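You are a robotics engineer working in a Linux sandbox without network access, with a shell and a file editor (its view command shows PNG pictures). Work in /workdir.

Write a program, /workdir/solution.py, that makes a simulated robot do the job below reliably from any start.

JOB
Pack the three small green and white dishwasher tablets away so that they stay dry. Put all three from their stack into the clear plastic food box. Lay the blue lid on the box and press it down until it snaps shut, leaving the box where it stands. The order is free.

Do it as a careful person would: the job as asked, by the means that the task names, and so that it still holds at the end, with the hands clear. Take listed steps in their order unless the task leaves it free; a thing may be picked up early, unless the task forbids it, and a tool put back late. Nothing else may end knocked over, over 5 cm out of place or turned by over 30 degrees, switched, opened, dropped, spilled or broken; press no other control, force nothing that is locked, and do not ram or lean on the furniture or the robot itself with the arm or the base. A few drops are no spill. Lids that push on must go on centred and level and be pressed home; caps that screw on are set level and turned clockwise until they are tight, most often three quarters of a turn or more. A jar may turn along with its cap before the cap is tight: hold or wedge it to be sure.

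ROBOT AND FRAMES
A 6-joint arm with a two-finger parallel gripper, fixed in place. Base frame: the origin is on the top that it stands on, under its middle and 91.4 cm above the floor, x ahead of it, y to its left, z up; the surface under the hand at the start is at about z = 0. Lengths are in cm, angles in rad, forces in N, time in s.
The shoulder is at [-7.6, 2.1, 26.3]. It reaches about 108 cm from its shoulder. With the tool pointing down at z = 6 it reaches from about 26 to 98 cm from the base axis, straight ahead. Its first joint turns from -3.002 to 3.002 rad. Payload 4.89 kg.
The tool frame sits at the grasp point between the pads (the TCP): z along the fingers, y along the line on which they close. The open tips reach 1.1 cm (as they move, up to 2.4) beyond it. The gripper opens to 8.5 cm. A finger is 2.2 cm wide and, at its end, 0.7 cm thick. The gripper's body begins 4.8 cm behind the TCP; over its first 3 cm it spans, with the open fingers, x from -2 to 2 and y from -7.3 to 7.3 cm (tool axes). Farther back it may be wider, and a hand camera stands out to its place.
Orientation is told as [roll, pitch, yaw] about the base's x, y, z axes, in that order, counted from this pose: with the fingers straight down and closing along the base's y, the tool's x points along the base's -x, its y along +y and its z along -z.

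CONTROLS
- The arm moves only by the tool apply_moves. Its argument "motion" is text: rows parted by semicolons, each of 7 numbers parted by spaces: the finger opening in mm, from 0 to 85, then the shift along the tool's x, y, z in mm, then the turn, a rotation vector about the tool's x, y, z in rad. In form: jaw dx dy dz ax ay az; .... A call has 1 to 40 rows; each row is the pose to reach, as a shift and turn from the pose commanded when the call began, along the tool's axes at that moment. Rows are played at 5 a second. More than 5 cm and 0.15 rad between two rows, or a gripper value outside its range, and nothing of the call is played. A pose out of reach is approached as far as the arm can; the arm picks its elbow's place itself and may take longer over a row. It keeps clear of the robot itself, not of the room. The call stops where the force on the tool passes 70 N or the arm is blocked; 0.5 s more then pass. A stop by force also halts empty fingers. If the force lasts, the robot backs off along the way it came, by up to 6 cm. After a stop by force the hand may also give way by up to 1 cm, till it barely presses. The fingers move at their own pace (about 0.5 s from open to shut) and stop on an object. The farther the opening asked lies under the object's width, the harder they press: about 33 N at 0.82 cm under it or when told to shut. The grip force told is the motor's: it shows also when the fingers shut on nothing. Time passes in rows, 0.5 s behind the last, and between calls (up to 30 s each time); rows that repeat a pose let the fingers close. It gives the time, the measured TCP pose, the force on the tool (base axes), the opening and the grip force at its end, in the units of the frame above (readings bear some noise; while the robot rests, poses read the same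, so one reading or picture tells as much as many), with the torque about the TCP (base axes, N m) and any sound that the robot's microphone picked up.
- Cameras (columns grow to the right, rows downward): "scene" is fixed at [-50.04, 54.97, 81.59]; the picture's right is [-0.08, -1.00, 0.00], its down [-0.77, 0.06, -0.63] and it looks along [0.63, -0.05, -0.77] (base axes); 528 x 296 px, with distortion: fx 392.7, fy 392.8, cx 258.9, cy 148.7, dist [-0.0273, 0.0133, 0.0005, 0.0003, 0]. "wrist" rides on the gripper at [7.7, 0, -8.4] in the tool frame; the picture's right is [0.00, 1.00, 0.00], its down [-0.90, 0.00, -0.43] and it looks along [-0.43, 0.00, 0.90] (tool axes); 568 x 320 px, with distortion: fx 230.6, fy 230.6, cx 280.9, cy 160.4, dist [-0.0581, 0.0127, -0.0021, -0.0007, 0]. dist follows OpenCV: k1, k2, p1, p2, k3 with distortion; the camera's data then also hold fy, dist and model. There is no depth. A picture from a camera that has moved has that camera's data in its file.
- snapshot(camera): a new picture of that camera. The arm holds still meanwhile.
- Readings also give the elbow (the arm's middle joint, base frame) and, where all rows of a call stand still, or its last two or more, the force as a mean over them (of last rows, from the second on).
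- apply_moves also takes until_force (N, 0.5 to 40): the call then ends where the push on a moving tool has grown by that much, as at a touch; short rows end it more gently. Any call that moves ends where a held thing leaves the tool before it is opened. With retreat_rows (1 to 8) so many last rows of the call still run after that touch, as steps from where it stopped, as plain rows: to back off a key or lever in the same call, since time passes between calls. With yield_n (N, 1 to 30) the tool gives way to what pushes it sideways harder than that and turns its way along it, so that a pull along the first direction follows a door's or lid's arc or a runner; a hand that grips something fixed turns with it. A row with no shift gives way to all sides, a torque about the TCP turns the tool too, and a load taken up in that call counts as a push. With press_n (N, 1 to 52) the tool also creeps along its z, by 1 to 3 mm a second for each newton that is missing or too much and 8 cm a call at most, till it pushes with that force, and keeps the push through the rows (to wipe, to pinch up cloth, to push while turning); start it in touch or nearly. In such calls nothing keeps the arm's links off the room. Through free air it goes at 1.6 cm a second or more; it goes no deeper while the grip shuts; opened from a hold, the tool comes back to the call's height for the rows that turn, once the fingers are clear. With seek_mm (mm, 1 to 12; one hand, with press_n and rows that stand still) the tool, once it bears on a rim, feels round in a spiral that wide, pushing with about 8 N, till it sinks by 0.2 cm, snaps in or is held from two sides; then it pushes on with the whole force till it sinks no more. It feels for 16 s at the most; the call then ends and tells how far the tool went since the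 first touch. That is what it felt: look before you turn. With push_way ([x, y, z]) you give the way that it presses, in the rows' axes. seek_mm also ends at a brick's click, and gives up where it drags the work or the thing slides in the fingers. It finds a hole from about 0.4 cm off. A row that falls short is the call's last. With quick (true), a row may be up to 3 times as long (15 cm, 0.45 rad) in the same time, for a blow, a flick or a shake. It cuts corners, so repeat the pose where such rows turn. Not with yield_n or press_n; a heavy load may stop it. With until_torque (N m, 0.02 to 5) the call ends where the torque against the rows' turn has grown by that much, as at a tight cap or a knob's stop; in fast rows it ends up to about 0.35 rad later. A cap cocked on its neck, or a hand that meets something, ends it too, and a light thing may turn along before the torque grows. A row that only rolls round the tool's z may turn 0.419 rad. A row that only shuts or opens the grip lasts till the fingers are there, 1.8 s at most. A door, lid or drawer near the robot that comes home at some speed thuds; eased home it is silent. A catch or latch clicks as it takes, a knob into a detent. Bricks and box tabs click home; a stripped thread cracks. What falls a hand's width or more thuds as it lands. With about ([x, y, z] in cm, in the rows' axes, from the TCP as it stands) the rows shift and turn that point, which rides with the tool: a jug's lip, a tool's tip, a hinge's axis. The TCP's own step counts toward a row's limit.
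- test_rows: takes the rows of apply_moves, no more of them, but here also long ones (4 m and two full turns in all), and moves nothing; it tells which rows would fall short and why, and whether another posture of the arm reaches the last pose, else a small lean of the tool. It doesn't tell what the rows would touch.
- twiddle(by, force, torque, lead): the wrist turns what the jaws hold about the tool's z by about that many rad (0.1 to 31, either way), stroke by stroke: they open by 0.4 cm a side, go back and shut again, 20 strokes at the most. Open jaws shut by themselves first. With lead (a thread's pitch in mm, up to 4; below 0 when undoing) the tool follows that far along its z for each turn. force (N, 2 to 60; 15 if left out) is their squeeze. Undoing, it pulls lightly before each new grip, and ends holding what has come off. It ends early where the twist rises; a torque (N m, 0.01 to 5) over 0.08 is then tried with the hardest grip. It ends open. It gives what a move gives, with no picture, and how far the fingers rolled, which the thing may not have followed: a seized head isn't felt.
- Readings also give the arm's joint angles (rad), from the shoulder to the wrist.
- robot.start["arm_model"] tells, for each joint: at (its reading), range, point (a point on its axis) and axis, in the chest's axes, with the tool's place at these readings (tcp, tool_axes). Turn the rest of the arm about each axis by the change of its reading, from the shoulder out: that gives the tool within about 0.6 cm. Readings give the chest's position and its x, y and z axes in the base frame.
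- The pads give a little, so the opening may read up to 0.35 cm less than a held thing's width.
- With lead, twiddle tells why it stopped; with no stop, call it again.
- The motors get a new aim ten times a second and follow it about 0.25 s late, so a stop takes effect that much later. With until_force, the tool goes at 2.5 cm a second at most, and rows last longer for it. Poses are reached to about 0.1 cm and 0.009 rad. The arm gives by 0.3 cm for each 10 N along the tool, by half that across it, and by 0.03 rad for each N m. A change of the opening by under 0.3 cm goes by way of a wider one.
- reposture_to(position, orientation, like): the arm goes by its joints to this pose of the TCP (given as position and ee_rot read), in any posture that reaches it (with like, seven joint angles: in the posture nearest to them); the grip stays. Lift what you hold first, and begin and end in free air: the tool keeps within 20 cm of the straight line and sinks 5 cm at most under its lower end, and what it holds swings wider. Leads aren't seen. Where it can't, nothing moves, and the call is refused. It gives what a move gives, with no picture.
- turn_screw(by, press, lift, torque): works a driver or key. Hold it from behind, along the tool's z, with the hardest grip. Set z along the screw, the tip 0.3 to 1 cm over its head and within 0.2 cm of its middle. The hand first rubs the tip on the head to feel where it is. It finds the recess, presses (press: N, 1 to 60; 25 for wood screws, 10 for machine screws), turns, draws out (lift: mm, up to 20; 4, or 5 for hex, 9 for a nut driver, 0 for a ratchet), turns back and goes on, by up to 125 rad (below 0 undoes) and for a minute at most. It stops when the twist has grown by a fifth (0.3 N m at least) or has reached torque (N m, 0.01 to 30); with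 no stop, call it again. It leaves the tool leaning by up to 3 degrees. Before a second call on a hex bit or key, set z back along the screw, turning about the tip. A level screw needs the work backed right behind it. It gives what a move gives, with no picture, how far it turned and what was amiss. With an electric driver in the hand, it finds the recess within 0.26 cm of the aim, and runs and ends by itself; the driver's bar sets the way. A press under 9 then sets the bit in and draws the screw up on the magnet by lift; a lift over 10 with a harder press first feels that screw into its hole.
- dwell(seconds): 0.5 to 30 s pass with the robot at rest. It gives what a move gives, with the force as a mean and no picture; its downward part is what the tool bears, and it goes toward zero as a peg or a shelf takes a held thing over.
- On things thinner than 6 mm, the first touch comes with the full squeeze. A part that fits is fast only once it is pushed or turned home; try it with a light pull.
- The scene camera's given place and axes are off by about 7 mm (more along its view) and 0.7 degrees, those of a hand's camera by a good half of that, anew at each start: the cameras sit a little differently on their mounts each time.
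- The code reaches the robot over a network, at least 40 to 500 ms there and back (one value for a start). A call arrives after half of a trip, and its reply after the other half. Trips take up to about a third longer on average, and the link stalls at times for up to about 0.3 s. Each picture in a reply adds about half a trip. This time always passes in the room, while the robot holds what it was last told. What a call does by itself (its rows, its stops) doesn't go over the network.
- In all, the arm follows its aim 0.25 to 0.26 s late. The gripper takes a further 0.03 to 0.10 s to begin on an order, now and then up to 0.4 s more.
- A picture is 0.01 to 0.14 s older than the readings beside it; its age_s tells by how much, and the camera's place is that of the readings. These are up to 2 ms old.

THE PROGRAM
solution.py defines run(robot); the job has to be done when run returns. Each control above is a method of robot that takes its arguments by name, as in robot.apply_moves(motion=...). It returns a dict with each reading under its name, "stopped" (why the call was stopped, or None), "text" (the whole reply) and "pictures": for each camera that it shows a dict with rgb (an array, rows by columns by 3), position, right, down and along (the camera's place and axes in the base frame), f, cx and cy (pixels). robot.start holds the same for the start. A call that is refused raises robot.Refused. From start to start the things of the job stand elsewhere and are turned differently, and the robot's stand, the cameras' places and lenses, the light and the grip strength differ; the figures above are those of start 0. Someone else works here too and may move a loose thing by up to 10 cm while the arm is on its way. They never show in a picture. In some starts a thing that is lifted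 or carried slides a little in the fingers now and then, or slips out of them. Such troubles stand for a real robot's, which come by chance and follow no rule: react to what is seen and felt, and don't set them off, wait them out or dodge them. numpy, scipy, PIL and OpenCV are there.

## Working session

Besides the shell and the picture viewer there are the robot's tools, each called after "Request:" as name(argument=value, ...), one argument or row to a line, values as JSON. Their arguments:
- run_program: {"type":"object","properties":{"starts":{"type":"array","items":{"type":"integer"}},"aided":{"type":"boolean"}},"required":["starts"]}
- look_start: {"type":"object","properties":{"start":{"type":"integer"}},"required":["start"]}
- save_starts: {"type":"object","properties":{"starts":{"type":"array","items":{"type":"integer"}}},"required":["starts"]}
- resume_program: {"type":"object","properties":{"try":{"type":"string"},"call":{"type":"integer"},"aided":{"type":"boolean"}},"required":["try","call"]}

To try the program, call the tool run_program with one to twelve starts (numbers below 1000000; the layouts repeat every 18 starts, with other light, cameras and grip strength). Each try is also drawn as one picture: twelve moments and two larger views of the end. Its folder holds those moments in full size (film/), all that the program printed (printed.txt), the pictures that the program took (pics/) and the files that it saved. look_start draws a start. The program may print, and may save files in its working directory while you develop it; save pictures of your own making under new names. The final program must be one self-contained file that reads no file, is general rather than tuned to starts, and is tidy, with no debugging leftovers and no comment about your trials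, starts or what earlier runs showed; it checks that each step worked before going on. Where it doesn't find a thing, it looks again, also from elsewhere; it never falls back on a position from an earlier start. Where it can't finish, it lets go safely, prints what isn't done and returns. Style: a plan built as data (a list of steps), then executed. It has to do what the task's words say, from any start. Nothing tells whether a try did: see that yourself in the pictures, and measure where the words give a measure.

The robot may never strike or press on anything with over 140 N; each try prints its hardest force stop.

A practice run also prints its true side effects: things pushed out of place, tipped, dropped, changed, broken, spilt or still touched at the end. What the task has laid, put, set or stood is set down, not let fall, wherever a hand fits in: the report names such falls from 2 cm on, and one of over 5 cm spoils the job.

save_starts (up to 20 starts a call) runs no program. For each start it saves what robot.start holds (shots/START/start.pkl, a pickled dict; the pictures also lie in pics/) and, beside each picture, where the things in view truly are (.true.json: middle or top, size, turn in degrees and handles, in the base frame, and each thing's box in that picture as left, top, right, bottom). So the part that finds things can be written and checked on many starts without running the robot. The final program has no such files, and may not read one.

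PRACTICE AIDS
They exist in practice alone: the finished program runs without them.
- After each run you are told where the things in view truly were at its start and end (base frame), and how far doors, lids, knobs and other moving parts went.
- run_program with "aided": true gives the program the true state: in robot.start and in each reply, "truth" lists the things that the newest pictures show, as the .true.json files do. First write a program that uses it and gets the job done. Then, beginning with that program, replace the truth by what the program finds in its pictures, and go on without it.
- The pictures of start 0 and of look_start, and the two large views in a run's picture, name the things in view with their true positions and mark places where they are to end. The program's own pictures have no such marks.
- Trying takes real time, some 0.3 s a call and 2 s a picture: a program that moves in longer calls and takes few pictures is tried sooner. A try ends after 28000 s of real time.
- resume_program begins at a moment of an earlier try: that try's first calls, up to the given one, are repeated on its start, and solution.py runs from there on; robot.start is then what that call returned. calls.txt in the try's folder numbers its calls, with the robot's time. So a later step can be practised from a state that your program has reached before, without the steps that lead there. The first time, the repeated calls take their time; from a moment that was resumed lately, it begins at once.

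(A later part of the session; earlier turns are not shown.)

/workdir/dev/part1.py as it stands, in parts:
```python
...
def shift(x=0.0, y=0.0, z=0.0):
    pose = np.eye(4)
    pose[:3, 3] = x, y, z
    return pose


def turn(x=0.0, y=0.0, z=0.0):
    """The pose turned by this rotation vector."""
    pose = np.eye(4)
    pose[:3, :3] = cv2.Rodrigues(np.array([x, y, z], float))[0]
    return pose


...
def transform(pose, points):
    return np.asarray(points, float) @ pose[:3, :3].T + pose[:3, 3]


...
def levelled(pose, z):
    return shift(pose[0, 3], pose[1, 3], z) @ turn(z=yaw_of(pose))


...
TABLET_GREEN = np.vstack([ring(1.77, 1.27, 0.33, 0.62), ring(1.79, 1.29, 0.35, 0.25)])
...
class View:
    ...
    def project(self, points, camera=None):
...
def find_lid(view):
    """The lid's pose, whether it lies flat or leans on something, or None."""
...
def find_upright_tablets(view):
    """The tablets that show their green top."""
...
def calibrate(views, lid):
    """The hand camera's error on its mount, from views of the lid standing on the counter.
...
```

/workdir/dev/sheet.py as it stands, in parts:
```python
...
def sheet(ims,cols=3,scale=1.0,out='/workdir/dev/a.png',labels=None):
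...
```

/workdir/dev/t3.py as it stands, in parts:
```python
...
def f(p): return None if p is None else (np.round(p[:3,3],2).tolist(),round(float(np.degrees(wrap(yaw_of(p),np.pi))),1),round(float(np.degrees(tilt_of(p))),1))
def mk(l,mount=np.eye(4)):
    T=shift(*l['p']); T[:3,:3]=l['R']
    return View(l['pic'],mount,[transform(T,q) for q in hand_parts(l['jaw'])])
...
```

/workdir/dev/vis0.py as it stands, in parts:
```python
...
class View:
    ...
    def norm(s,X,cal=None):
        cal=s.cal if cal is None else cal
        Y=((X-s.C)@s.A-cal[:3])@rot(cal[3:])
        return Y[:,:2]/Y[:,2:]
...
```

```bash
cd /workdir && ls dev runs && cat dev/part1.py
```

```text
dev:
a.png
base.py
e1.py
e2.py
e3.py
e4.py
e5.py
e6.py
e7.py
e8.py
e9.py
m_scene0.png
m_scene1.png
m_wrist0.png
m_wrist1.png
mont.py
part1.py
sheet.py
t1.py
t2.py
t3.py
vis0.py

runs:
002_start0
003_start0
004_start0
005_start0
006_start0
007_start0
008_start0
009_start1
009_start2
009_start3
009_start7
010_start0
"""Pack three dishwasher tablets into the clear food box and snap its lid shut.

Things are found by fitting their outlines to the pictures. The lid is wider than the gripper, so
it is pinched by its raised rim. It has only a millimetre of play on the box, so it is hooked on
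aslant, first over one end and then over one side, which lines box and lid up with each other.

Lengths are in cm and angles in rad. A pose is a 4 x 4 matrix, in the base frame unless told.
"""
from dataclasses import dataclass
from itertools import product

import cv2
import numpy as np
from numpy.linalg import inv, norm
from scipy.spatial.transform import Rotation

# ------------------------------------------------------------------------------------ geometry


def shift(x=0.0, y=0.0, z=0.0):
    pose = np.eye(4)
    pose[:3, 3] = x, y, z
    return pose


def turn(x=0.0, y=0.0, z=0.0):
    """The pose turned by this rotation vector."""
    pose = np.eye(4)
    pose[:3, :3] = cv2.Rodrigues(np.array([x, y, z], float))[0]
    return pose


def from_vector(vector):
    return shift(*vector[:3]) @ turn(*vector[3:])


def to_vector(pose):
    return np.r_[pose[:3, 3], Rotation.from_matrix(pose[:3, :3]).as_rotvec()]


def transform(pose, points):
    return np.asarray(points, float) @ pose[:3, :3].T + pose[:3, 3]


def place_of(pose):
    return pose[:3, 3]


def yaw_of(pose):
    """The heading of the pose's y axis, counted from the base's y axis."""
    return np.arctan2(-pose[0, 1], pose[1, 1])


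def tilt_of(pose):
    return np.arccos(min(1.0, abs(pose[2, 2])))


def at_height(pose, z):
    return shift(z=z - pose[2, 3]) @ pose


def levelled(pose, z):
    return shift(pose[0, 3], pose[1, 3], z) @ turn(z=yaw_of(pose))


def apart(a, b):
    """The distance between two poses, seen from above."""
    return norm(a[:2, 3] - b[:2, 3])


def wrap(angle, period=2 * np.pi):
    return (angle + period / 2) % period - period / 2


def facing_like(pose, other):
    """Of the two equal poses of an oblong thing, the one that faces more like the other pose."""
    return pose if pose[:3, 0] @ other[:3, 0] >= 0 else pose @ turn(z=np.pi)


def block(xs, ys, zs):
    return np.array(list(product(xs, ys, zs)), float)


def ring(half_length, half_width, radius, z):
    """Points round a level rectangle with rounded corners."""
    angle = (np.linspace(0, 1, 9) + np.arange(4)[:, None]).ravel() * np.pi / 2
    side = np.repeat([[1, 1], [-1, 1], [-1, -1], [1, -1]], 9, axis=0)
    xy = side * [half_length - radius, half_width - radius] + radius * np.c_[np.cos(angle), np.sin(angle)]
    return np.c_[xy, np.full(len(xy), z)]


def gap_to(points, pose, half_length, half_width):
    """How far the points lie outside a rectangle, seen from above; negative inside it."""
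    over = abs(transform(inv(pose), points)[..., :2]) - [half_length, half_width]
    return norm(np.maximum(over, 0), axis=-1) + np.minimum(over.max(axis=-1), 0)


# ---------------------------------------------------------------------------------- the things

TABLETS = 3
TABLET_SIZE = (3.6, 2.6, 1.6)
TOPPLED_SIZES = [TABLET_SIZE, (3.6, 1.6, 2.6), (2.6, 1.6, 3.6)]
TABLET_GREEN = np.vstack([ring(1.77, 1.27, 0.33, 0.62), ring(1.79, 1.29, 0.35, 0.25)])

# The box's frame lies on the counter under its middle, with x along its length.
BOX_HALF = (8.1, 4.5)
BOX_HEIGHT = 6.1
BOX_FLOOR = 0.4
BOX_OUTSIDE = np.vstack([ring(8.07, 4.48, 2.55, 5.95), ring(8.07, 4.48, 2.55, 5.35), ring(6.8, 3.25, 1.8, 0.1)])
BOX_BOTTOM = ring(6.76, 3.18, 1.8, 0.1)

# The lid's frame lies in the middle of its underside, which rests on the box's rim when shut.
LID_HALF = (8.5, 4.9)
LID_INSIDE_HALF = (8.2, 4.6)
LID_SKIRT = 0.9
LID_TABS = 1.9
LID_PANEL = 0.41
LID_RIM_WIDTH = 1.2
LID_OUTSIDE = np.vstack([ring(8.46 - inset, 4.85 - inset, 2.95 - inset, z) for inset, z in
                         [(0, -0.9), (0, 0.52), (0.08, 0.65), (0.25, 0.73), (0.5, 0.77)]])


@dataclass
class Tablet:
    """A tablet's middle, with z up, and its size along that pose's axes."""
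    pose: np.ndarray
    size: tuple = TABLET_SIZE

    @property
    def foot(self):
        return self.pose[2, 3] - self.size[2] / 2

    @property
    def corners(self):
        return block(*[(-s / 2, s / 2) for s in self.size])


# --------------------------------------------------------------------------------- the gripper

DOWN = np.diag([-1.0, 1.0, -1.0, 1.0])


def tip_reach(opening):
    """How far the finger tips stand out beyond the TCP."""
    return np.interp(opening, [0, 1.5, 4, 6, 8.5], [2.39, 2.43, 2.26, 1.9, 1.09])


def hand_parts(opening):
    """The gripper as convex parts, each given by its corners in the tool's frame."""
    tip, pad = tip_reach(opening), opening / 2
    waist = block((-1.2, 1.2), (pad, pad + 1.6), [tip - 3.3])
    knuckle = block((-1.9, 1.9), (pad, pad + 3.3), [tip - 4.9])
    finger = np.vstack([block((-1.1, 1.1), (pad, pad + 1.1), [tip]), waist])
    links = np.vstack([knuckle, block((-2, 2), (0.5, 7.3), [-6.5])])
    side = [finger, np.vstack([waist, knuckle]), links]
    return side + [part * [1, -1, 1] for part in side] + [block((-2.8, 2.8), (-4, 4), (-7, -6.5))]


# ---------------------------------------------------------------------------------- perception


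class View:
    """A picture with its camera, its colour measures and the part of it that nothing hides."""

    def __init__(self, picture, mount=np.eye(4), hidden=()):
        self.nominal = shift(*picture["position"])
        axes = np.array([picture[key] for key in ("right", "down", "along")], float).T
        self.nominal[:3, :3] = Rotation.from_matrix(axes).as_matrix()
        self.camera = self.nominal @ mount
        self.matrix = np.array([[picture["f"], 0, picture["cx"]],
                                [0, picture.get("fy", picture["f"]), picture["cy"]], [0, 0, 1]], float)
        self.dist = np.array(picture.get("dist", np.zeros(5)), float)
        rgb = cv2.GaussianBlur(np.asarray(picture["rgb"], np.float32), (0, 0), 0.6)
        red, green, blue = cv2.split(rgb)
        self.blueness = blue - red
        self.greenness = green - red
        self.paleness = blue / (red + 5)
        self.is_blue = (blue > 1.25 * red + 6) & (blue > 1.12 * green)
        self.is_green = (green > 1.13 * red + 4) & (green > 1.06 * blue) & (green < 1.75 * blue)
        self.brightness = green
        blocked = np.ones(red.shape, bool)
        blocked[2:-2, 2:-2] = False
        for points in hidden:
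            blocked |= self.cover(points, margin=4)
        self.clear = ~blocked

    def rays(self, points, camera=None):
        local = transform(inv(self.camera if camera is None else camera), points)
        return local[:, :2] / np.maximum(local[:, 2:], 0.5)

    def project(self, points, camera=None):
        x, y = np.clip(self.rays(points, camera), -3, 3).T
        k1, k2, p1, p2, k3 = self.dist
        r2 = np.minimum(x * x + y * y, 2.5)
        gain = 1 + r2 * (k1 + r2 * (k2 + r2 * k3))
        bent = np.c_[x * gain + 2 * p1 * x * y + p2 * (r2 + 2 * x * x),
                     y * gain + p1 * (r2 + 2 * y * y) + 2 * p2 * x * y]
        return bent * np.diag(self.matrix)[:2] + self.matrix[:2, 2]

    def on_plane(self, pixels, z):
        """Where the pixels' rays meet the level plane at this height."""
        flat = cv2.undistortPoints(np.asarray(pixels, float).reshape(-1, 1, 2), self.matrix, self.dist)[:, 0]
        way = np.c_[flat, np.ones(len(flat))] @ self.camera[:3, :3].T
        return place_of(self.camera) + way * (z - self.camera[2, 3]) / np.minimum(way[:, 2:], -0.05)

    def cover(self, points, margin=0):
        """The pixels that a convex body covers."""
        mask = np.zeros(self.blueness.shape, np.uint8)
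        hull = cv2.convexHull(np.round(self.project(points)).astype(np.int32))
        cv2.fillConvexPoly(mask, hull, 1)
        if margin:
            cv2.polylines(mask, [hull], True, 1, 2 * margin)
        return mask > 0

    def share(self, mask, points):
        """The share of a convex body's unhidden pixels that lies in the mask."""
        covered = self.cover(points) & self.clear
        return mask[covered].mean() if covered.any() else 0.0

    @staticmethod
    def sample(image, pixels):
        xy = np.asarray(pixels, np.float32).reshape(len(pixels), -1, 2)
        values = cv2.remap(np.asarray(image, np.float32), xy, None, cv2.INTER_LINEAR)
        return values.reshape(np.shape(pixels)[:-1])


@dataclass
class Edges:
    """Points of a thing's outline, in its own frame, and the picture's edges that match them."""
    view: View
    points: np.ndarray
    pixels: np.ndarray
    normals: np.ndarray
    visible: int
    total: int

    def misfit(self, pose, camera=None):
        return np.sum((self.view.project(transform(pose, self.points), camera) - self.pixels) * self.normals, axis=1)


@dataclass
class Fit:
    pose: np.ndarray
    match: float
    seen: float


def trace(view, pose, body, image, least_step, reach, wanted=None):
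    """Search along a convex body's outline for the edges at which the image falls outwards."""
    rays = view.rays(transform(pose, body))
    hull = cv2.convexHull(rays.astype(np.float32), returnPoints=False)[:, 0]
    hull = np.r_[hull, hull[0]]
    length = np.r_[0, np.cumsum(norm(np.diff(rays[hull], axis=0), axis=1))]
    count = int(np.clip(length[-1] * view.matrix[0, 0] / 3, 24, 240))
    spots = np.linspace(0, length[-1], count, endpoint=False)
    points = np.column_stack([np.interp(spots, length, column) for column in body[hull].T])
    pixels = view.project(transform(pose, points))
    along = np.roll(pixels, -1, axis=0) - np.roll(pixels, 1, axis=0)
    along /= norm(along, axis=1, keepdims=True) + 1e-9
    normals = along[:, ::-1] * [1, -1]
    normals *= np.sign(np.sum(normals * (pixels - pixels.mean(axis=0))))

    offsets = np.arange(-reach - 1, reach + 1.01, 0.5)
    lines = pixels[:, None] + offsets[:, None] * normals[:, None]
    profile = np.mean([view.sample(image, lines + k * along[:, None]) for k in (-1, 0, 1)], axis=0)
    clear = view.sample(view.clear, lines) > 0.99
    fall = (profile[:, :-4] - profile[:, 4:]) * (clear[:, :-4] & clear[:, 4:])
    offsets = offsets[2:-2]
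    best = np.clip(np.argmax(fall * np.exp(-0.5 * (offsets / reach) ** 2), axis=1), 1, len(offsets) - 2)
    before, peak, after = (fall[np.arange(count), best + k] for k in (-1, 0, 1))
    fine = np.clip((before - after) / np.minimum(2 * (before - 2 * peak + after), -1e-6), -1, 1)
    found = pixels + (offsets[best] + fine / 2)[:, None] * normals

    used = np.ones(count, bool) if wanted is None else wanted(points)
    visible = used & clear[:, clear.shape[1] // 2]
    good = visible & (peak > least_step)
    return Edges(view, points[good], found[good], normals[good], visible.sum(), used.sum())


def solve(misfit, start, spread, softness):
    """Robust least squares for parameters that are expected to be zero, within their spread."""
    values = np.array(start, float)
    for _ in range(3):
        error = misfit(values)
        slope = np.column_stack([(misfit(values + step) - error) / 1e-4 for step in 1e-4 * np.eye(len(values))])
        weighted = slope.T / (1 + (error / softness) ** 2) / softness ** 2
        values -= np.linalg.solve(weighted @ slope + np.diag(spread ** -2.0), weighted @ error + values / spread ** 2)
    return values


def fit(tracer, view, start, spread, reaches):
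    """Move a thing from its start pose until its outline lies on the picture's edges."""
    change = np.zeros(6)
    for reach in reaches:
        edges = tracer(view, start @ from_vector(change), reach)
        if sum(len(e.points) for e in edges) < 8:
            return Fit(start, 0.0, 0.0)
        change = solve(lambda v: np.concatenate([e.misfit(start @ from_vector(v)) for e in edges]),
                       change, np.array(spread, float), max(0.6, reach / 3))
    pose = start @ from_vector(change)
    edges = tracer(view, pose, 3)
    visible = sum(e.visible for e in edges)
    matched = sum(np.sum(abs(e.misfit(pose)) < 1.1) for e in edges)
    return Fit(pose, matched / max(visible, 1), visible / max(sum(e.total for e in edges), 1))


STANDING = (3, 3, 1e-4, 1e-4, 1e-4, 0.5)
LEVEL = (3, 3, 2, 1e-4, 1e-4, 0.5)
LOOSE = (3, 3, 3, 0.15, 0.15, 0.5)


def lid_edges(view, pose, reach):
    def beside_tabs(points):
        return abs(points[:, 1]) > 2.8
    return [trace(view, pose, LID_OUTSIDE, view.blueness, 14, reach, beside_tabs)]


def box_edges(view, pose, reach):
    paleness = np.minimum(view.paleness, 1.1)
    return [trace(view, pose, BOX_OUTSIDE, paleness, 0.015, reach),
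            trace(view, pose, BOX_BOTTOM, -paleness, 0.012, reach)]


def green_edges(view, pose, reach):
    return [trace(view, pose, TABLET_GREEN, view.greenness, 8, reach)]


def blobs(mask, least_area):
    """The outer borders of the mask's patches."""
    borders, _ = cv2.findContours(mask.astype(np.uint8), cv2.RETR_EXTERNAL, cv2.CHAIN_APPROX_NONE)
    return [border[:, 0] for border in borders if cv2.contourArea(border) >= least_area]


def rectangle(view, border, z):
    """The smallest rectangle round a patch taken to lie at this height: pose, length, width."""
    (x, y), (a, b), degrees = cv2.minAreaRect(view.on_plane(border, z)[:, :2].astype(np.float32))
    return shift(x, y, z) @ turn(z=np.radians(degrees if a >= b else degrees + 90)), max(a, b), min(a, b)


def find_lid(view):
    """The lid's pose, whether it lies flat or leans on something, or None."""
    fits = []
    for border, z in product(blobs(view.is_blue & view.clear, 300), (LID_TABS, BOX_HEIGHT)):
        start, length, width = rectangle(view, border, z)
        if not (11 < length < 23 and 6 < width < 15):
            continue
        flat = fit(lid_edges, view, start, LEVEL, (14, 8, 4, 2))
        for found in (flat, fit(lid_edges, view, flat.pose, LOOSE, (14, 8, 5, 3, 2, 2))):
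            blue = view.share(view.is_blue, transform(found.pose, LID_OUTSIDE))
            if found.match > 0.7 and found.seen > 0.55 and blue > 0.75 and -1 < found.pose[2, 3] < 11:
                fits.append((found.match + 0.03 * (found is flat), found.pose))
    return max(fits, key=lambda entry: entry[0])[1] if fits else None


def refit_box(view, start, least_seen=0.5):
    """The box's pose if it stands close to this one, or None."""
    found = fit(box_edges, view, start, STANDING, (8, 5, 3, 2))
    return found.pose if found.match > 0.55 and found.seen > least_seen else None


def box_candidates(view, around, cell=0.3, span=45):
    """Poses at which a plan view of the picture shows the box's pale rim and its darker bottom."""
    steps = np.arange(-span, span, cell)
    x, y = np.meshgrid(around[0] + steps, around[1] + steps)
    usable = view.clear & ~cv2.dilate(view.is_blue.astype(np.uint8), np.ones((7, 7), np.uint8)).astype(bool)
    layers = []
    for outline, sign, step in ((BOX_OUTSIDE[:36], -1.0, 0.05), (BOX_BOTTOM, 1.0, 0.03)):
        pixels = view.project(np.c_[x.ravel(), y.ravel(), np.full(x.size, outline[0, 2])]).reshape(*x.shape, 2)
        plan = cv2.GaussianBlur(view.sample(view.paleness, pixels), (0, 0), 1.0)
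        valid = cv2.erode((view.sample(usable, pixels) > 0.99).astype(np.uint8), np.ones((5, 5), np.uint8))
        rise_y, rise_x = np.gradient(3 * plan)
        scale = sign * valid / np.maximum(np.hypot(rise_x, rise_y), step)
        layers.append((outline, np.float32(rise_x * scale), np.float32(rise_y * scale)))
    yaws = np.radians(np.arange(0, 180, 4))
    half = int(11 / cell)
    scores = np.zeros((len(yaws), *x.shape), np.float32)
    for (k, yaw), (outline, rise_x, rise_y) in product(enumerate(yaws), layers):
        inside = np.zeros((2 * half + 1,) * 2, np.uint8)
        corners = (transform(turn(z=yaw), outline)[:, :2] / cell + half) * 16
        cv2.fillConvexPoly(inside, np.round(corners).astype(np.int32), 255, cv2.LINE_AA, 4)
        out_y, out_x = np.gradient(-np.float32(inside))
        total = np.hypot(out_x, out_y).sum()
        scores[k] += (cv2.filter2D(rise_x, -1, out_x) + cv2.filter2D(rise_y, -1, out_y)) / total
    best = scores.max(axis=0)
    for _ in range(4):
        spot = np.unravel_index(np.argmax(best), best.shape)
        yield shift(x[spot], y[spot]) @ turn(z=yaws[np.argmax(scores[:, spot[0], spot[1]])])
        best[np.hypot(x - x[spot], y - y[spot]) < 3] = -np.inf


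def find_box(view, least_seen=0.5):
    """The pose of the open box, or None."""
    middle = view.on_plane([view.matrix[:2, 2] * [1, 0.8]], 0)[0]
    fits = [fit(box_edges, view, start, STANDING, (4, 3, 2)) for start in box_candidates(view, middle)]
    fits = [found for found in fits if found.match > 0.55 and found.seen > least_seen
            and view.share(view.is_blue, transform(found.pose, BOX_OUTSIDE)) < 0.3]
    return max(fits, key=lambda found: found.match).pose if fits else None


def find_upright_tablets(view):
    """The tablets that show their green top."""
    tablets = []
    faces = cv2.morphologyEx((view.is_green & view.clear).astype(np.uint8), cv2.MORPH_OPEN, np.ones((5, 5), np.uint8))
    for border in blobs(faces, 50):
        fits = []
        for z in (0.8, 2.4, 4.0):
            start, length, width = rectangle(view, border, z + 0.5)
            if 2.4 < length < 5.6 and 1.6 < width < 4.6:
                for quarter in (0, 1)[:1 + (length < 1.2 * width)]:
                    fits.append(fit(green_edges, view, start @ shift(z=-0.5) @ turn(z=quarter * np.pi / 2),
                                    LEVEL, (6, 4, 2, 2)))
        fits = [found for found in fits if found.match > 0.7 and found.seen > 0.6 and -1.5 < found.pose[2, 3] < 6.5]
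        if fits:
            tablets.append(Tablet(max(fits, key=lambda found: found.match).pose))
    return tablets


def find_toppled_tablets(view, upright):
    """The tablets that lie on a side or with their white face up."""
    taken = np.zeros_like(view.clear)
    for tablet in upright:
        column = np.vstack([transform(at_height(tablet.pose, z), tablet.corners) for z in (0.8, tablet.pose[2, 3])])
        taken |= view.cover(column, margin=2)
    free = view.clear & ~taken & ~view.is_blue
    tablets = []
    counter = np.percentile(view.paleness[view.clear], 10)
    for paler in (1.45, 1.65, 1.85):
        body = ((view.paleness > paler * counter) | view.is_green) & free
        for border in blobs(cv2.morphologyEx(body.astype(np.uint8), cv2.MORPH_OPEN, np.ones((3, 3), np.uint8)), 60):
            found = toppled_tablet(view, border)
            if found and all(apart(found.pose, other.pose) > 1.5 for other in tablets):
                tablets.append(found)
    return tablets


def toppled_tablet(view, border):
    """The toppled tablet that explains this pale or green patch, or None."""
    start, length, width = rectangle(view, border, 1.4)
    if not (2.2 < length < 6.5 and 1.2 < width < 5):
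        return None
    fits = []
    for size, quarter in product(TOPPLED_SIZES, range(4)):
        half = np.array(size) / 2
        body = np.vstack([ring(half[0], half[1], 0.3, z) for z in (0.1 - half[2], half[2] - 0.1)])

        def edges(view, pose, reach):
            return [trace(view, pose, body, np.minimum(view.paleness, 0.95), 0.04, reach)]
        found = fit(edges, view, at_height(start, half[2] + 0.15) @ turn(z=quarter * np.pi / 4),
                    (3, 3, 0.1, 1e-4, 1e-4, 0.5), (7, 4, 2))
        green = view.share(view.is_green, transform(found.pose, body))
        if found.match > 0.75 and found.seen > 0.7 and (0.15 < green < 0.85 or size == TABLET_SIZE and green < 0.4):
            fits.append((found.match, Tablet(found.pose, size)))
    return max(fits, key=lambda entry: entry[0])[1] if fits else None


def calibrate(views, lid):
    """The hand camera's error on its mount, from views of the lid standing on the counter.

    Gives the mount's correction, the lid's pose and the worst view's median misfit in pixels.
    """
    def poses(values):
        return lid @ from_vector(values[:6]), from_vector(values[6:])

    def misfits(values):
        pose, mount = poses(values)
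        return [e.misfit(pose, e.view.nominal @ mount) for e in edges]
    spread = np.r_[STANDING, [0.2] * 3, [0.003] * 3]
    values = np.zeros(12)
    for reach in (24, 12, 6, 3, 2):
        pose, mount = poses(values)
        for view in views:
            view.camera = view.nominal @ mount
        edges = [lid_edges(view, pose, reach)[0] for view in views]
        values = solve(lambda v: np.concatenate(misfits(v)), values, spread, max(0.6, reach / 3))
    pose, mount = poses(values)
    return mount, pose, max(np.median(abs(error)) if len(error) > 20 else np.inf for error in misfits(values))
```

```bash
cd /workdir && cat dev/base.py dev/e9.py dev/t3.py dev/sheet.py
```

```text
import numpy as np, cv2, pickle, time
from scipy.spatial.transform import Rotation as Rot
R0 = np.diag([-1.0, 1.0, -1.0])
def rz(a): return Rot.from_rotvec([0,0,a]).as_matrix()
def ry(a): return Rot.from_rotvec([0,a,0]).as_matrix()
def rx(a): return Rot.from_rotvec([a,0,0]).as_matrix()
def down(yaw, pitch=0.0, roll=0.0):
    return rz(yaw) @ R0 @ ry(pitch) @ rx(roll)
KN=('t','position','ee_rot','wrist_force','moment','gripper_width','gripper_force','joint angles','elbow','chest position','chest axes',"joints allow a turn about the tool's z of",'mean force')
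def tr(r,names=('lid','food box')):
    return ' | '.join('%s %s %s %s %s'%(t['name'][:4],t['centre'],t['yaw'],t['tilt'],t['foot_top_z']) for t in r.get('truth') or [] if t['name'] in names and 'centre' in t)
class Arm:
    def __init__(s, robot):
        s.robot = robot; s.jaw = float(np.clip(robot.start['gripper_width']*10,0,85)); s.take(robot.start); s.log=[]
        s.cp,s.cR=s.p.copy(),s.R.copy()
    def take(s, r):
        s.r = r
        extra=[l[:120] for l in r['text'].split('\n') if not l.split(':')[0] in KN and 'changed by as much' not in l]
        if extra: print('   >>',extra,[k for k in r if k not in KN+('text','truth','pictures','stopped')])
        if 'position' in r:
            s.p = np.array(r['position'], float); s.R = Rot.from_euler('xyz', r['ee_rot']).as_matrix() @ R0
        return r
    def go(s, p=None, R=None, jaw=None, step=4.0, turn=0.13, hold=0, **kw):
        p=s.cp if p is None else np.array(p,float); R=s.cR if R is None else R; jaw=s.jaw if jaw is None else jaw
        p0,Ra=s.cp,s.cR
        w=Rot.from_matrix(Ra.T@R).as_rotvec()
        n=max(1,int(np.ceil(max(np.linalg.norm(p-p0)/step,np.linalg.norm(w)/turn))))
        rows=[(p0+(p-p0)*i/n,Ra@Rot.from_rotvec(w*i/n).as_matrix()) for i in range(1,n+1)]; rows+= [rows[-1]]*hold
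        while rows:
            part,rows=rows[:40],rows[40:]
            txt='; '.join('%.2f '%jaw+' '.join('%.3f'%v for v in s.cR.T@(pi-s.cp)*10)+' '+' '.join('%.5f'%v for v in Rot.from_matrix(s.cR.T@Ri).as_rotvec()) for pi,Ri in part)
            r=s.take(s.robot.apply_moves(motion=txt,**kw)); s.jaw=jaw
            s.cp,s.cR=part[-1]
            if r['stopped']:
                if "row's line" in r['stopped'] and np.linalg.norm(p-p0)>1e-6:
                    f=(s.p-p0)@(p-p0)/((p-p0)@(p-p0)); s.cp=p0+(p-p0)*f; s.cR=Ra@Rot.from_rotvec(w*f).as_matrix()
                else: s.cp,s.cR=s.p.copy(),s.R.copy()
                break
        return r
    def settle(s,p,R,tol=0.04,n=6):
        p=np.array(p,float)
        for i in range(n):
            e=p-s.p; w=Rot.from_matrix(R@s.R.T).as_rotvec()
            if np.abs(e).max()<tol and np.abs(w).max()<0.004: break
            s.go(s.cp+0.7*e,Rot.from_rotvec(0.7*w).as_matrix()@s.cR)
        return i
    def snap(s, cam='wrist', tag=''):
        r=s.robot.snapshot(camera=cam)
        s.log.append(dict(tag=tag,cam=cam,pic=r['pictures'][cam],p=s.p.copy(),R=s.R.copy(),truth=r.get('truth'),jaw=s.r.get('gripper_width')))
        return r['pictures'][cam]
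    def save(s): pickle.dump(s.log,open('log.pkl','wb'))
    def show(s,tag=''):
        r=s.r; print(tag,r['position'],r['ee_rot'],r.get('mean force',r['wrist_force']),r['moment'],r['gripper_width'],'STOP' if r['stopped'] else '')
    def look(s,tag,cam='wrist'):
        s.snap(cam,tag); print(tag,tr(s.log[-1]))
def run(robot):
    a=Arm(robot); show=a.show; look=a.look
    B=np.array([1.1,57,0.0]); by=np.radians(119); Rb=rz(by)
    def tabs():
        a.snap('wrist'); print('   ',tr(a.log[-1],('dishwasher tablet','food box')))
    for k,(u,tilt) in enumerate([(4.3,0.2),(-4.3,-0.2),(0,0)]):
        z=4.0-1.6*k
        R=down(np.pi/2)
        a.go([4,40,12],R,jaw=45); a.go([4,40,z-0.8+0.45+2.39],step=2,hold=1)
        a.go(jaw=19,hold=3); show('grip'); print(a.r['gripper_force'])
        a.go([4,40,11.5],step=2)
        Rt=Rb@ry(-tilt)@rz(-np.pi/2)@R0
        def tcp(h):
            return B+Rb@[u,0,0.4+0.8*np.cos(tilt)+1.3*abs(np.sin(tilt))+h]-Rt[:,2]*2.04
        a.go(tcp(8.3)-Rb[:,0]*np.sign(u)*1.6,Rt); a.go(tcp(0.5),step=1,hold=1); show('low')
        a.go(tcp(-0.4),step=0.1,until_force=2); show('down'); print(tcp(0)); tabs()
        a.go(jaw=31,hold=3); show('open'); tabs()
        a.go(tcp(8.3)-Rb[:,0]*np.sign(u)*1.6,step=1.5); tabs()
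    yaw=np.pi/2
    g=np.array([4-4.3,83,4.75])
    a.go(g+[0,0,8],down(yaw),jaw=26,hold=2)
    a.go(g+[0,0,0.3],step=2,hold=2);a.settle(g,down(yaw),n=2)
    a.go(jaw=0,hold=3); show('shut')
    hp=np.array([0,-4.3,a.p[2]-1.9]); hR=down(0)
    hR=rz(np.pi)@down(0)   # lid frame: +y away from the grip
    a.go(a.cp+[0,0,9],step=1,hold=2)
    for eu,ev,ey in [(0,0,0),(.25,.25,0),(-.25,-.25,0),(.25,-.25,0.015),(-.25,.25,-0.015),(0,0,0.03)]:
        a.snap(); t=[t for t in a.log[-1]['truth'] if t['name']=='food box' and 'centre' in t][0]
        Rb=rz(np.radians(t['yaw'])+ey); B=np.array(t['centre'][:2]+[6.1])+Rb@[eu,ev,0]
        def mv(pin,at,th,ph,tag,**kw):
            Rl=Rb@rx(ph)@ry(th); pl=B+Rb@at-Rl@pin
            a.go(pl+Rl@hp,Rl@hR,**kw)
            if tag: print('  ',tag,'z %.2f'%a.p[2],'err',np.round(a.p-pl-Rl@hp,2),a.r['wrist_force'],a.r['gripper_width'],'STOP' if a.r['stopped'] else '')
        A=np.array([8.2,0,-0.9]); N=np.array([0,-4.6,-0.9])
        print('errors',eu,ev,ey,t['centre'],t['yaw'])
        mv(A,[8.7,-0.55,3.5],.12,.13,''); mv(A,[8.7,-0.55,1.8],.12,.13,'',step=1,hold=1)
        mv(A,[8.7,-0.55,0.1],.12,.13,'tab',step=0.12,until_force=1.2)
        mv(A,[8.0,-0.55,0.1],.12,.13,'slide',step=0.15)
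        mv(A,[7.8,-0.55,0.1],0,.13,'level',step=0.1,turn=0.01,until_force=1.2)
        mv(N,[-0.35,-4.4,-0.5],0,.13,'side',step=0.15)
        mv(N,[-0.35,-4.2,-0.5],0,0,'flat',step=0.1,turn=0.012,until_force=1.2)
        mv(N,[-0.35,-4.25,-1.2],0,0,'seat',step=0.06,until_force=1.2)
        look('   ')
        if a.r['gripper_width']<0.5: break
        a.go(a.cp+[0,0,4],step=0.4)
    a.save()
import sys,pickle,time,json; sys.path.insert(0,'dev')
from part1 import *
from sheet import sheet
def f(p): return None if p is None else (np.round(p[:3,3],2).tolist(),round(float(np.degrees(wrap(yaw_of(p),np.pi))),1),round(float(np.degrees(tilt_of(p))),1))
def mk(l,mount=np.eye(4)):
    T=shift(*l['p']); T[:3,:3]=l['R']
    return View(l['pic'],mount,[transform(T,q) for q in hand_parts(l['jaw'])])
if __name__=='__main__':
  for s in [1,2,3,7]:
    L=pickle.load(open(f'runs/009_start{s}/log.pkl','rb'))
    V=[mk(l) for l in L]
    lid=find_lid(V[0]); t=time.time()
    m,p,e=calibrate([V[i] for i in (1,2,4,5)],levelled(lid,1.9)); print(s,'cal',np.round(to_vector(m)*[1,1,1,57,57,57],2),f(p),round(e,2),round(time.time()-t,2))
    if s>2: continue
    for l in L:
        v=mk(l,m); t=time.time(); a=find_lid(v); t1=time.time(); b=find_box(v); t2=time.time(); c=find_upright_tablets(v); t3=time.time(); d=find_toppled_tablets(v,c); t4=time.time()
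        print(' ',l['tag'],f(a),f(b),[f(x.pose) for x in c],[f(x.pose) for x in d],np.round([t1-t,t2-t1,t3-t2,t4-t3],1))
import sys,cv2,numpy as np,glob
def sheet(ims,cols=3,scale=1.0,out='/workdir/dev/a.png',labels=None):
    h=max(i.shape[0] for i in ims); w=max(i.shape[1] for i in ims)
    cells=[]
    for k,i in enumerate(ims):
        c=np.zeros((h,w,3),np.uint8); c[:i.shape[0],:i.shape[1]]=i
        if scale!=1: c=cv2.resize(c,None,fx=scale,fy=scale,interpolation=cv2.INTER_CUBIC if scale>1 else cv2.INTER_AREA)
        if labels: cv2.putText(c,str(labels[k]),(3,14),0,0.5,(0,0,255),1)
        cells.append(c)
    while len(cells)%cols: cells.append(np.zeros_like(cells[0]))
    cv2.imwrite(out,np.vstack([np.hstack(cells[i:i+cols]) for i in range(0,len(cells),cols)]))
if __name__=='__main__':
    cols=int(sys.argv[1]); sc=float(sys.argv[2]); fs=sys.argv[3:]
    sheet([cv2.imread(f) for f in fs],cols,sc,labels=[f.split('/')[-1][:-4] for f in fs])
```

```bash
cd /workdir && cat > dev/t4.py <<'EOF'
import sys,pickle; sys.path.insert(0,'dev')
import part1
from part1 import *
from t3 import mk,f
data=[]
for s in [1,2,3,7]:
    L=pickle.load(open(f'runs/009_start{s}/log.pkl','rb'))
    V=[mk(l) for l in L]
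    lid=find_lid(V[0])
    m,p,e=calibrate([V[i] for i in (1,2,4,5)],levelled(lid,1.9))
    for i,l in enumerate(L):
        ts=[t for t in l['truth'] if 'tablet' in t['name'] and 'centre' in t]
        if not ts: continue
        t=max(ts,key=lambda t:t['centre'][2])
        if t['centre'][2]<3.9: continue
        data.append((s,i,mk(l,m),t))
pickle.dump(data,open('dev/tabviews.pkl','wb'))
for s,i,v,t in data:
    c=find_upright_tablets(v)
    print(s,i,t['centre'],t['yaw'],round(norm(v.camera[:3,3]-t['centre']),1),[f(x.pose) for x in c])
ims=[]
for s,i,v,t in data:
    L=pickle.load(open(f'runs/009_start{s}/log.pkl','rb'))
    P=shift(*t['centre'])@turn(z=np.radians(t['yaw']))
    c=v.project(P[:3,3][None])[0]
    im=np.array(L[i]['pic']['rgb'])[:,:,::-1]
    M=np.array([[4,0,120-4*c[0]],[0,4,100-4*c[1]]],float)
    cr=cv2.warpAffine(im,M,(240,260),flags=cv2.INTER_CUBIC)
    for q in v.project(transform(P,TABLET_GREEN)):
        cv2.circle(cr,tuple(np.round(M@np.r_[q,1]).astype(int)),0,(0,0,255),-1)
    ims.append(cr)
from sheet import sheet
sheet(ims[:24],6,labels=[f'{s}-{i}' for s,i,_,_ in data])
EOF
python3 dev/t4.py
```

```text
1 0 [4.0, 45.0, 4.0] -90.0 46.6 [([4.29, 43.94, 2.1], 88.8, 0.0)]
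1 1 [4.0, 45.0, 4.0] -90.0 53.8 []
1 2 [4.0, 45.0, 4.0] -90.0 40.3 []
1 3 [4.0, 45.0, 4.0] -90.0 38.1 []
1 4 [4.0, 45.0, 4.0] -90.0 43.5 []
1 5 [4.0, 45.0, 4.0] -90.0 42.4 [([3.6, 44.15, 3.12], -89.3, 0.0)]
1 6 [4.0, 45.0, 4.0] -90.0 33.1 [([4.31, 44.82, 2.97], 89.7, 0.0)]
1 7 [4.0, 45.0, 4.0] -90.0 23.8 [([4.22, 44.79, 3.37], 89.9, 0.0)]
1 8 [4.0, 45.0, 4.0] -90.0 22.8 [([3.93, 44.9, 3.73], 89.7, 0.0)]
1 9 [4.0, 45.0, 4.0] -90.0 29.1 [([3.99, 45.34, 3.3], 89.9, 0.0)]
1 10 [4.0, 45.0, 4.0] -90.0 19.3 [([3.92, 45.15, 3.73], -89.9, 0.0)]
2 0 [31.1, 32.5, 4.0] -135.0 46.6 [([30.78, 31.83, 2.41], 44.1, 0.0)]
2 1 [31.1, 32.5, 4.0] -135.0 45.8 []
2 2 [31.1, 32.5, 4.0] -135.0 48.2 []
2 3 [31.1, 32.5, 4.0] -135.0 41.6 []
2 4 [31.1, 32.5, 4.0] -135.0 44.0 []
2 5 [31.1, 32.5, 4.0] -135.0 56.3 []
2 6 [31.1, 32.5, 4.0] -135.0 34.1 []
2 7 [31.1, 32.5, 4.0] -135.0 28.5 []
2 8 [31.1, 32.5, 4.0] -135.0 34.2 [([30.79, 31.94, 3.4], 43.5, 0.0)]
2 9 [31.1, 32.5, 4.0] -135.0 25.3 [([31.27, 32.67, 3.57], 45.2, 0.0)]
2 10 [31.1, 32.5, 4.0] -135.0 15.2 [([31.24, 32.63, 3.85], 45.0, 0.0)]
3 0 [4.0, 40.0, 4.0] -90.0 46.0 [([4.38, 39.03, 2.26], 88.6, 0.0)]
3 1 [4.0, 40.0, 4.0] -90.0 56.5 []
3 2 [4.0, 40.0, 4.0] -90.0 43.6 []
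3 3 [4.0, 40.0, 4.0] -90.0 40.7 []
3 4 [4.0, 40.0, 4.0] -90.0 47.6 []
3 5 [4.0, 40.0, 4.0] -90.0 44.9 []
3 6 [4.0, 40.0, 4.0] -90.0 32.0 []
3 7 [4.0, 40.0, 4.0] -90.0 25.8 []
3 8 [4.0, 40.0, 4.0] -90.0 31.4 [([3.99, 39.66, 3.74], -90.0, 0.0)]
3 9 [4.0, 40.0, 4.0] -90.0 24.7 [([4.02, 40.1, 3.57], -89.3, 0.0)]
3 10 [4.0, 40.0, 4.0] -90.0 14.6 [([3.99, 40.01, 3.87], -89.9, 0.0)]
7 0 [4.0, 40.0, 4.0] -90.0 46.8 [([4.2, 38.86, 2.17], 88.6, 0.0)]
7 1 [4.0, 40.0, 4.0] -90.0 57.2 []
7 2 [4.0, 40.0, 4.0] -90.0 44.2 []
7 3 [4.0, 40.0, 4.0] -90.0 41.6 []
7 4 [4.0, 40.0, 4.0] -90.0 47.1 []
7 5 [4.0, 40.0, 4.0] -90.0 44.3 []
7 6 [4.0, 40.0, 4.0] -90.0 29.3 []
7 7 [4.0, 40.0, 4.0] -90.0 21.1 []
7 8 [4.0, 40.0, 4.0] -90.0 24.8 [([4.05, 39.4, 3.4], 88.5, 0.0)]
7 9 [4.0, 40.0, 4.0] -90.0 25.0 [([3.94, 40.1, 3.47], 89.9, 0.0)]
7 10 [4.0, 40.0, 4.0] -90.0 14.6 [([3.95, 39.94, 3.86], 89.7, 0.0)]
```

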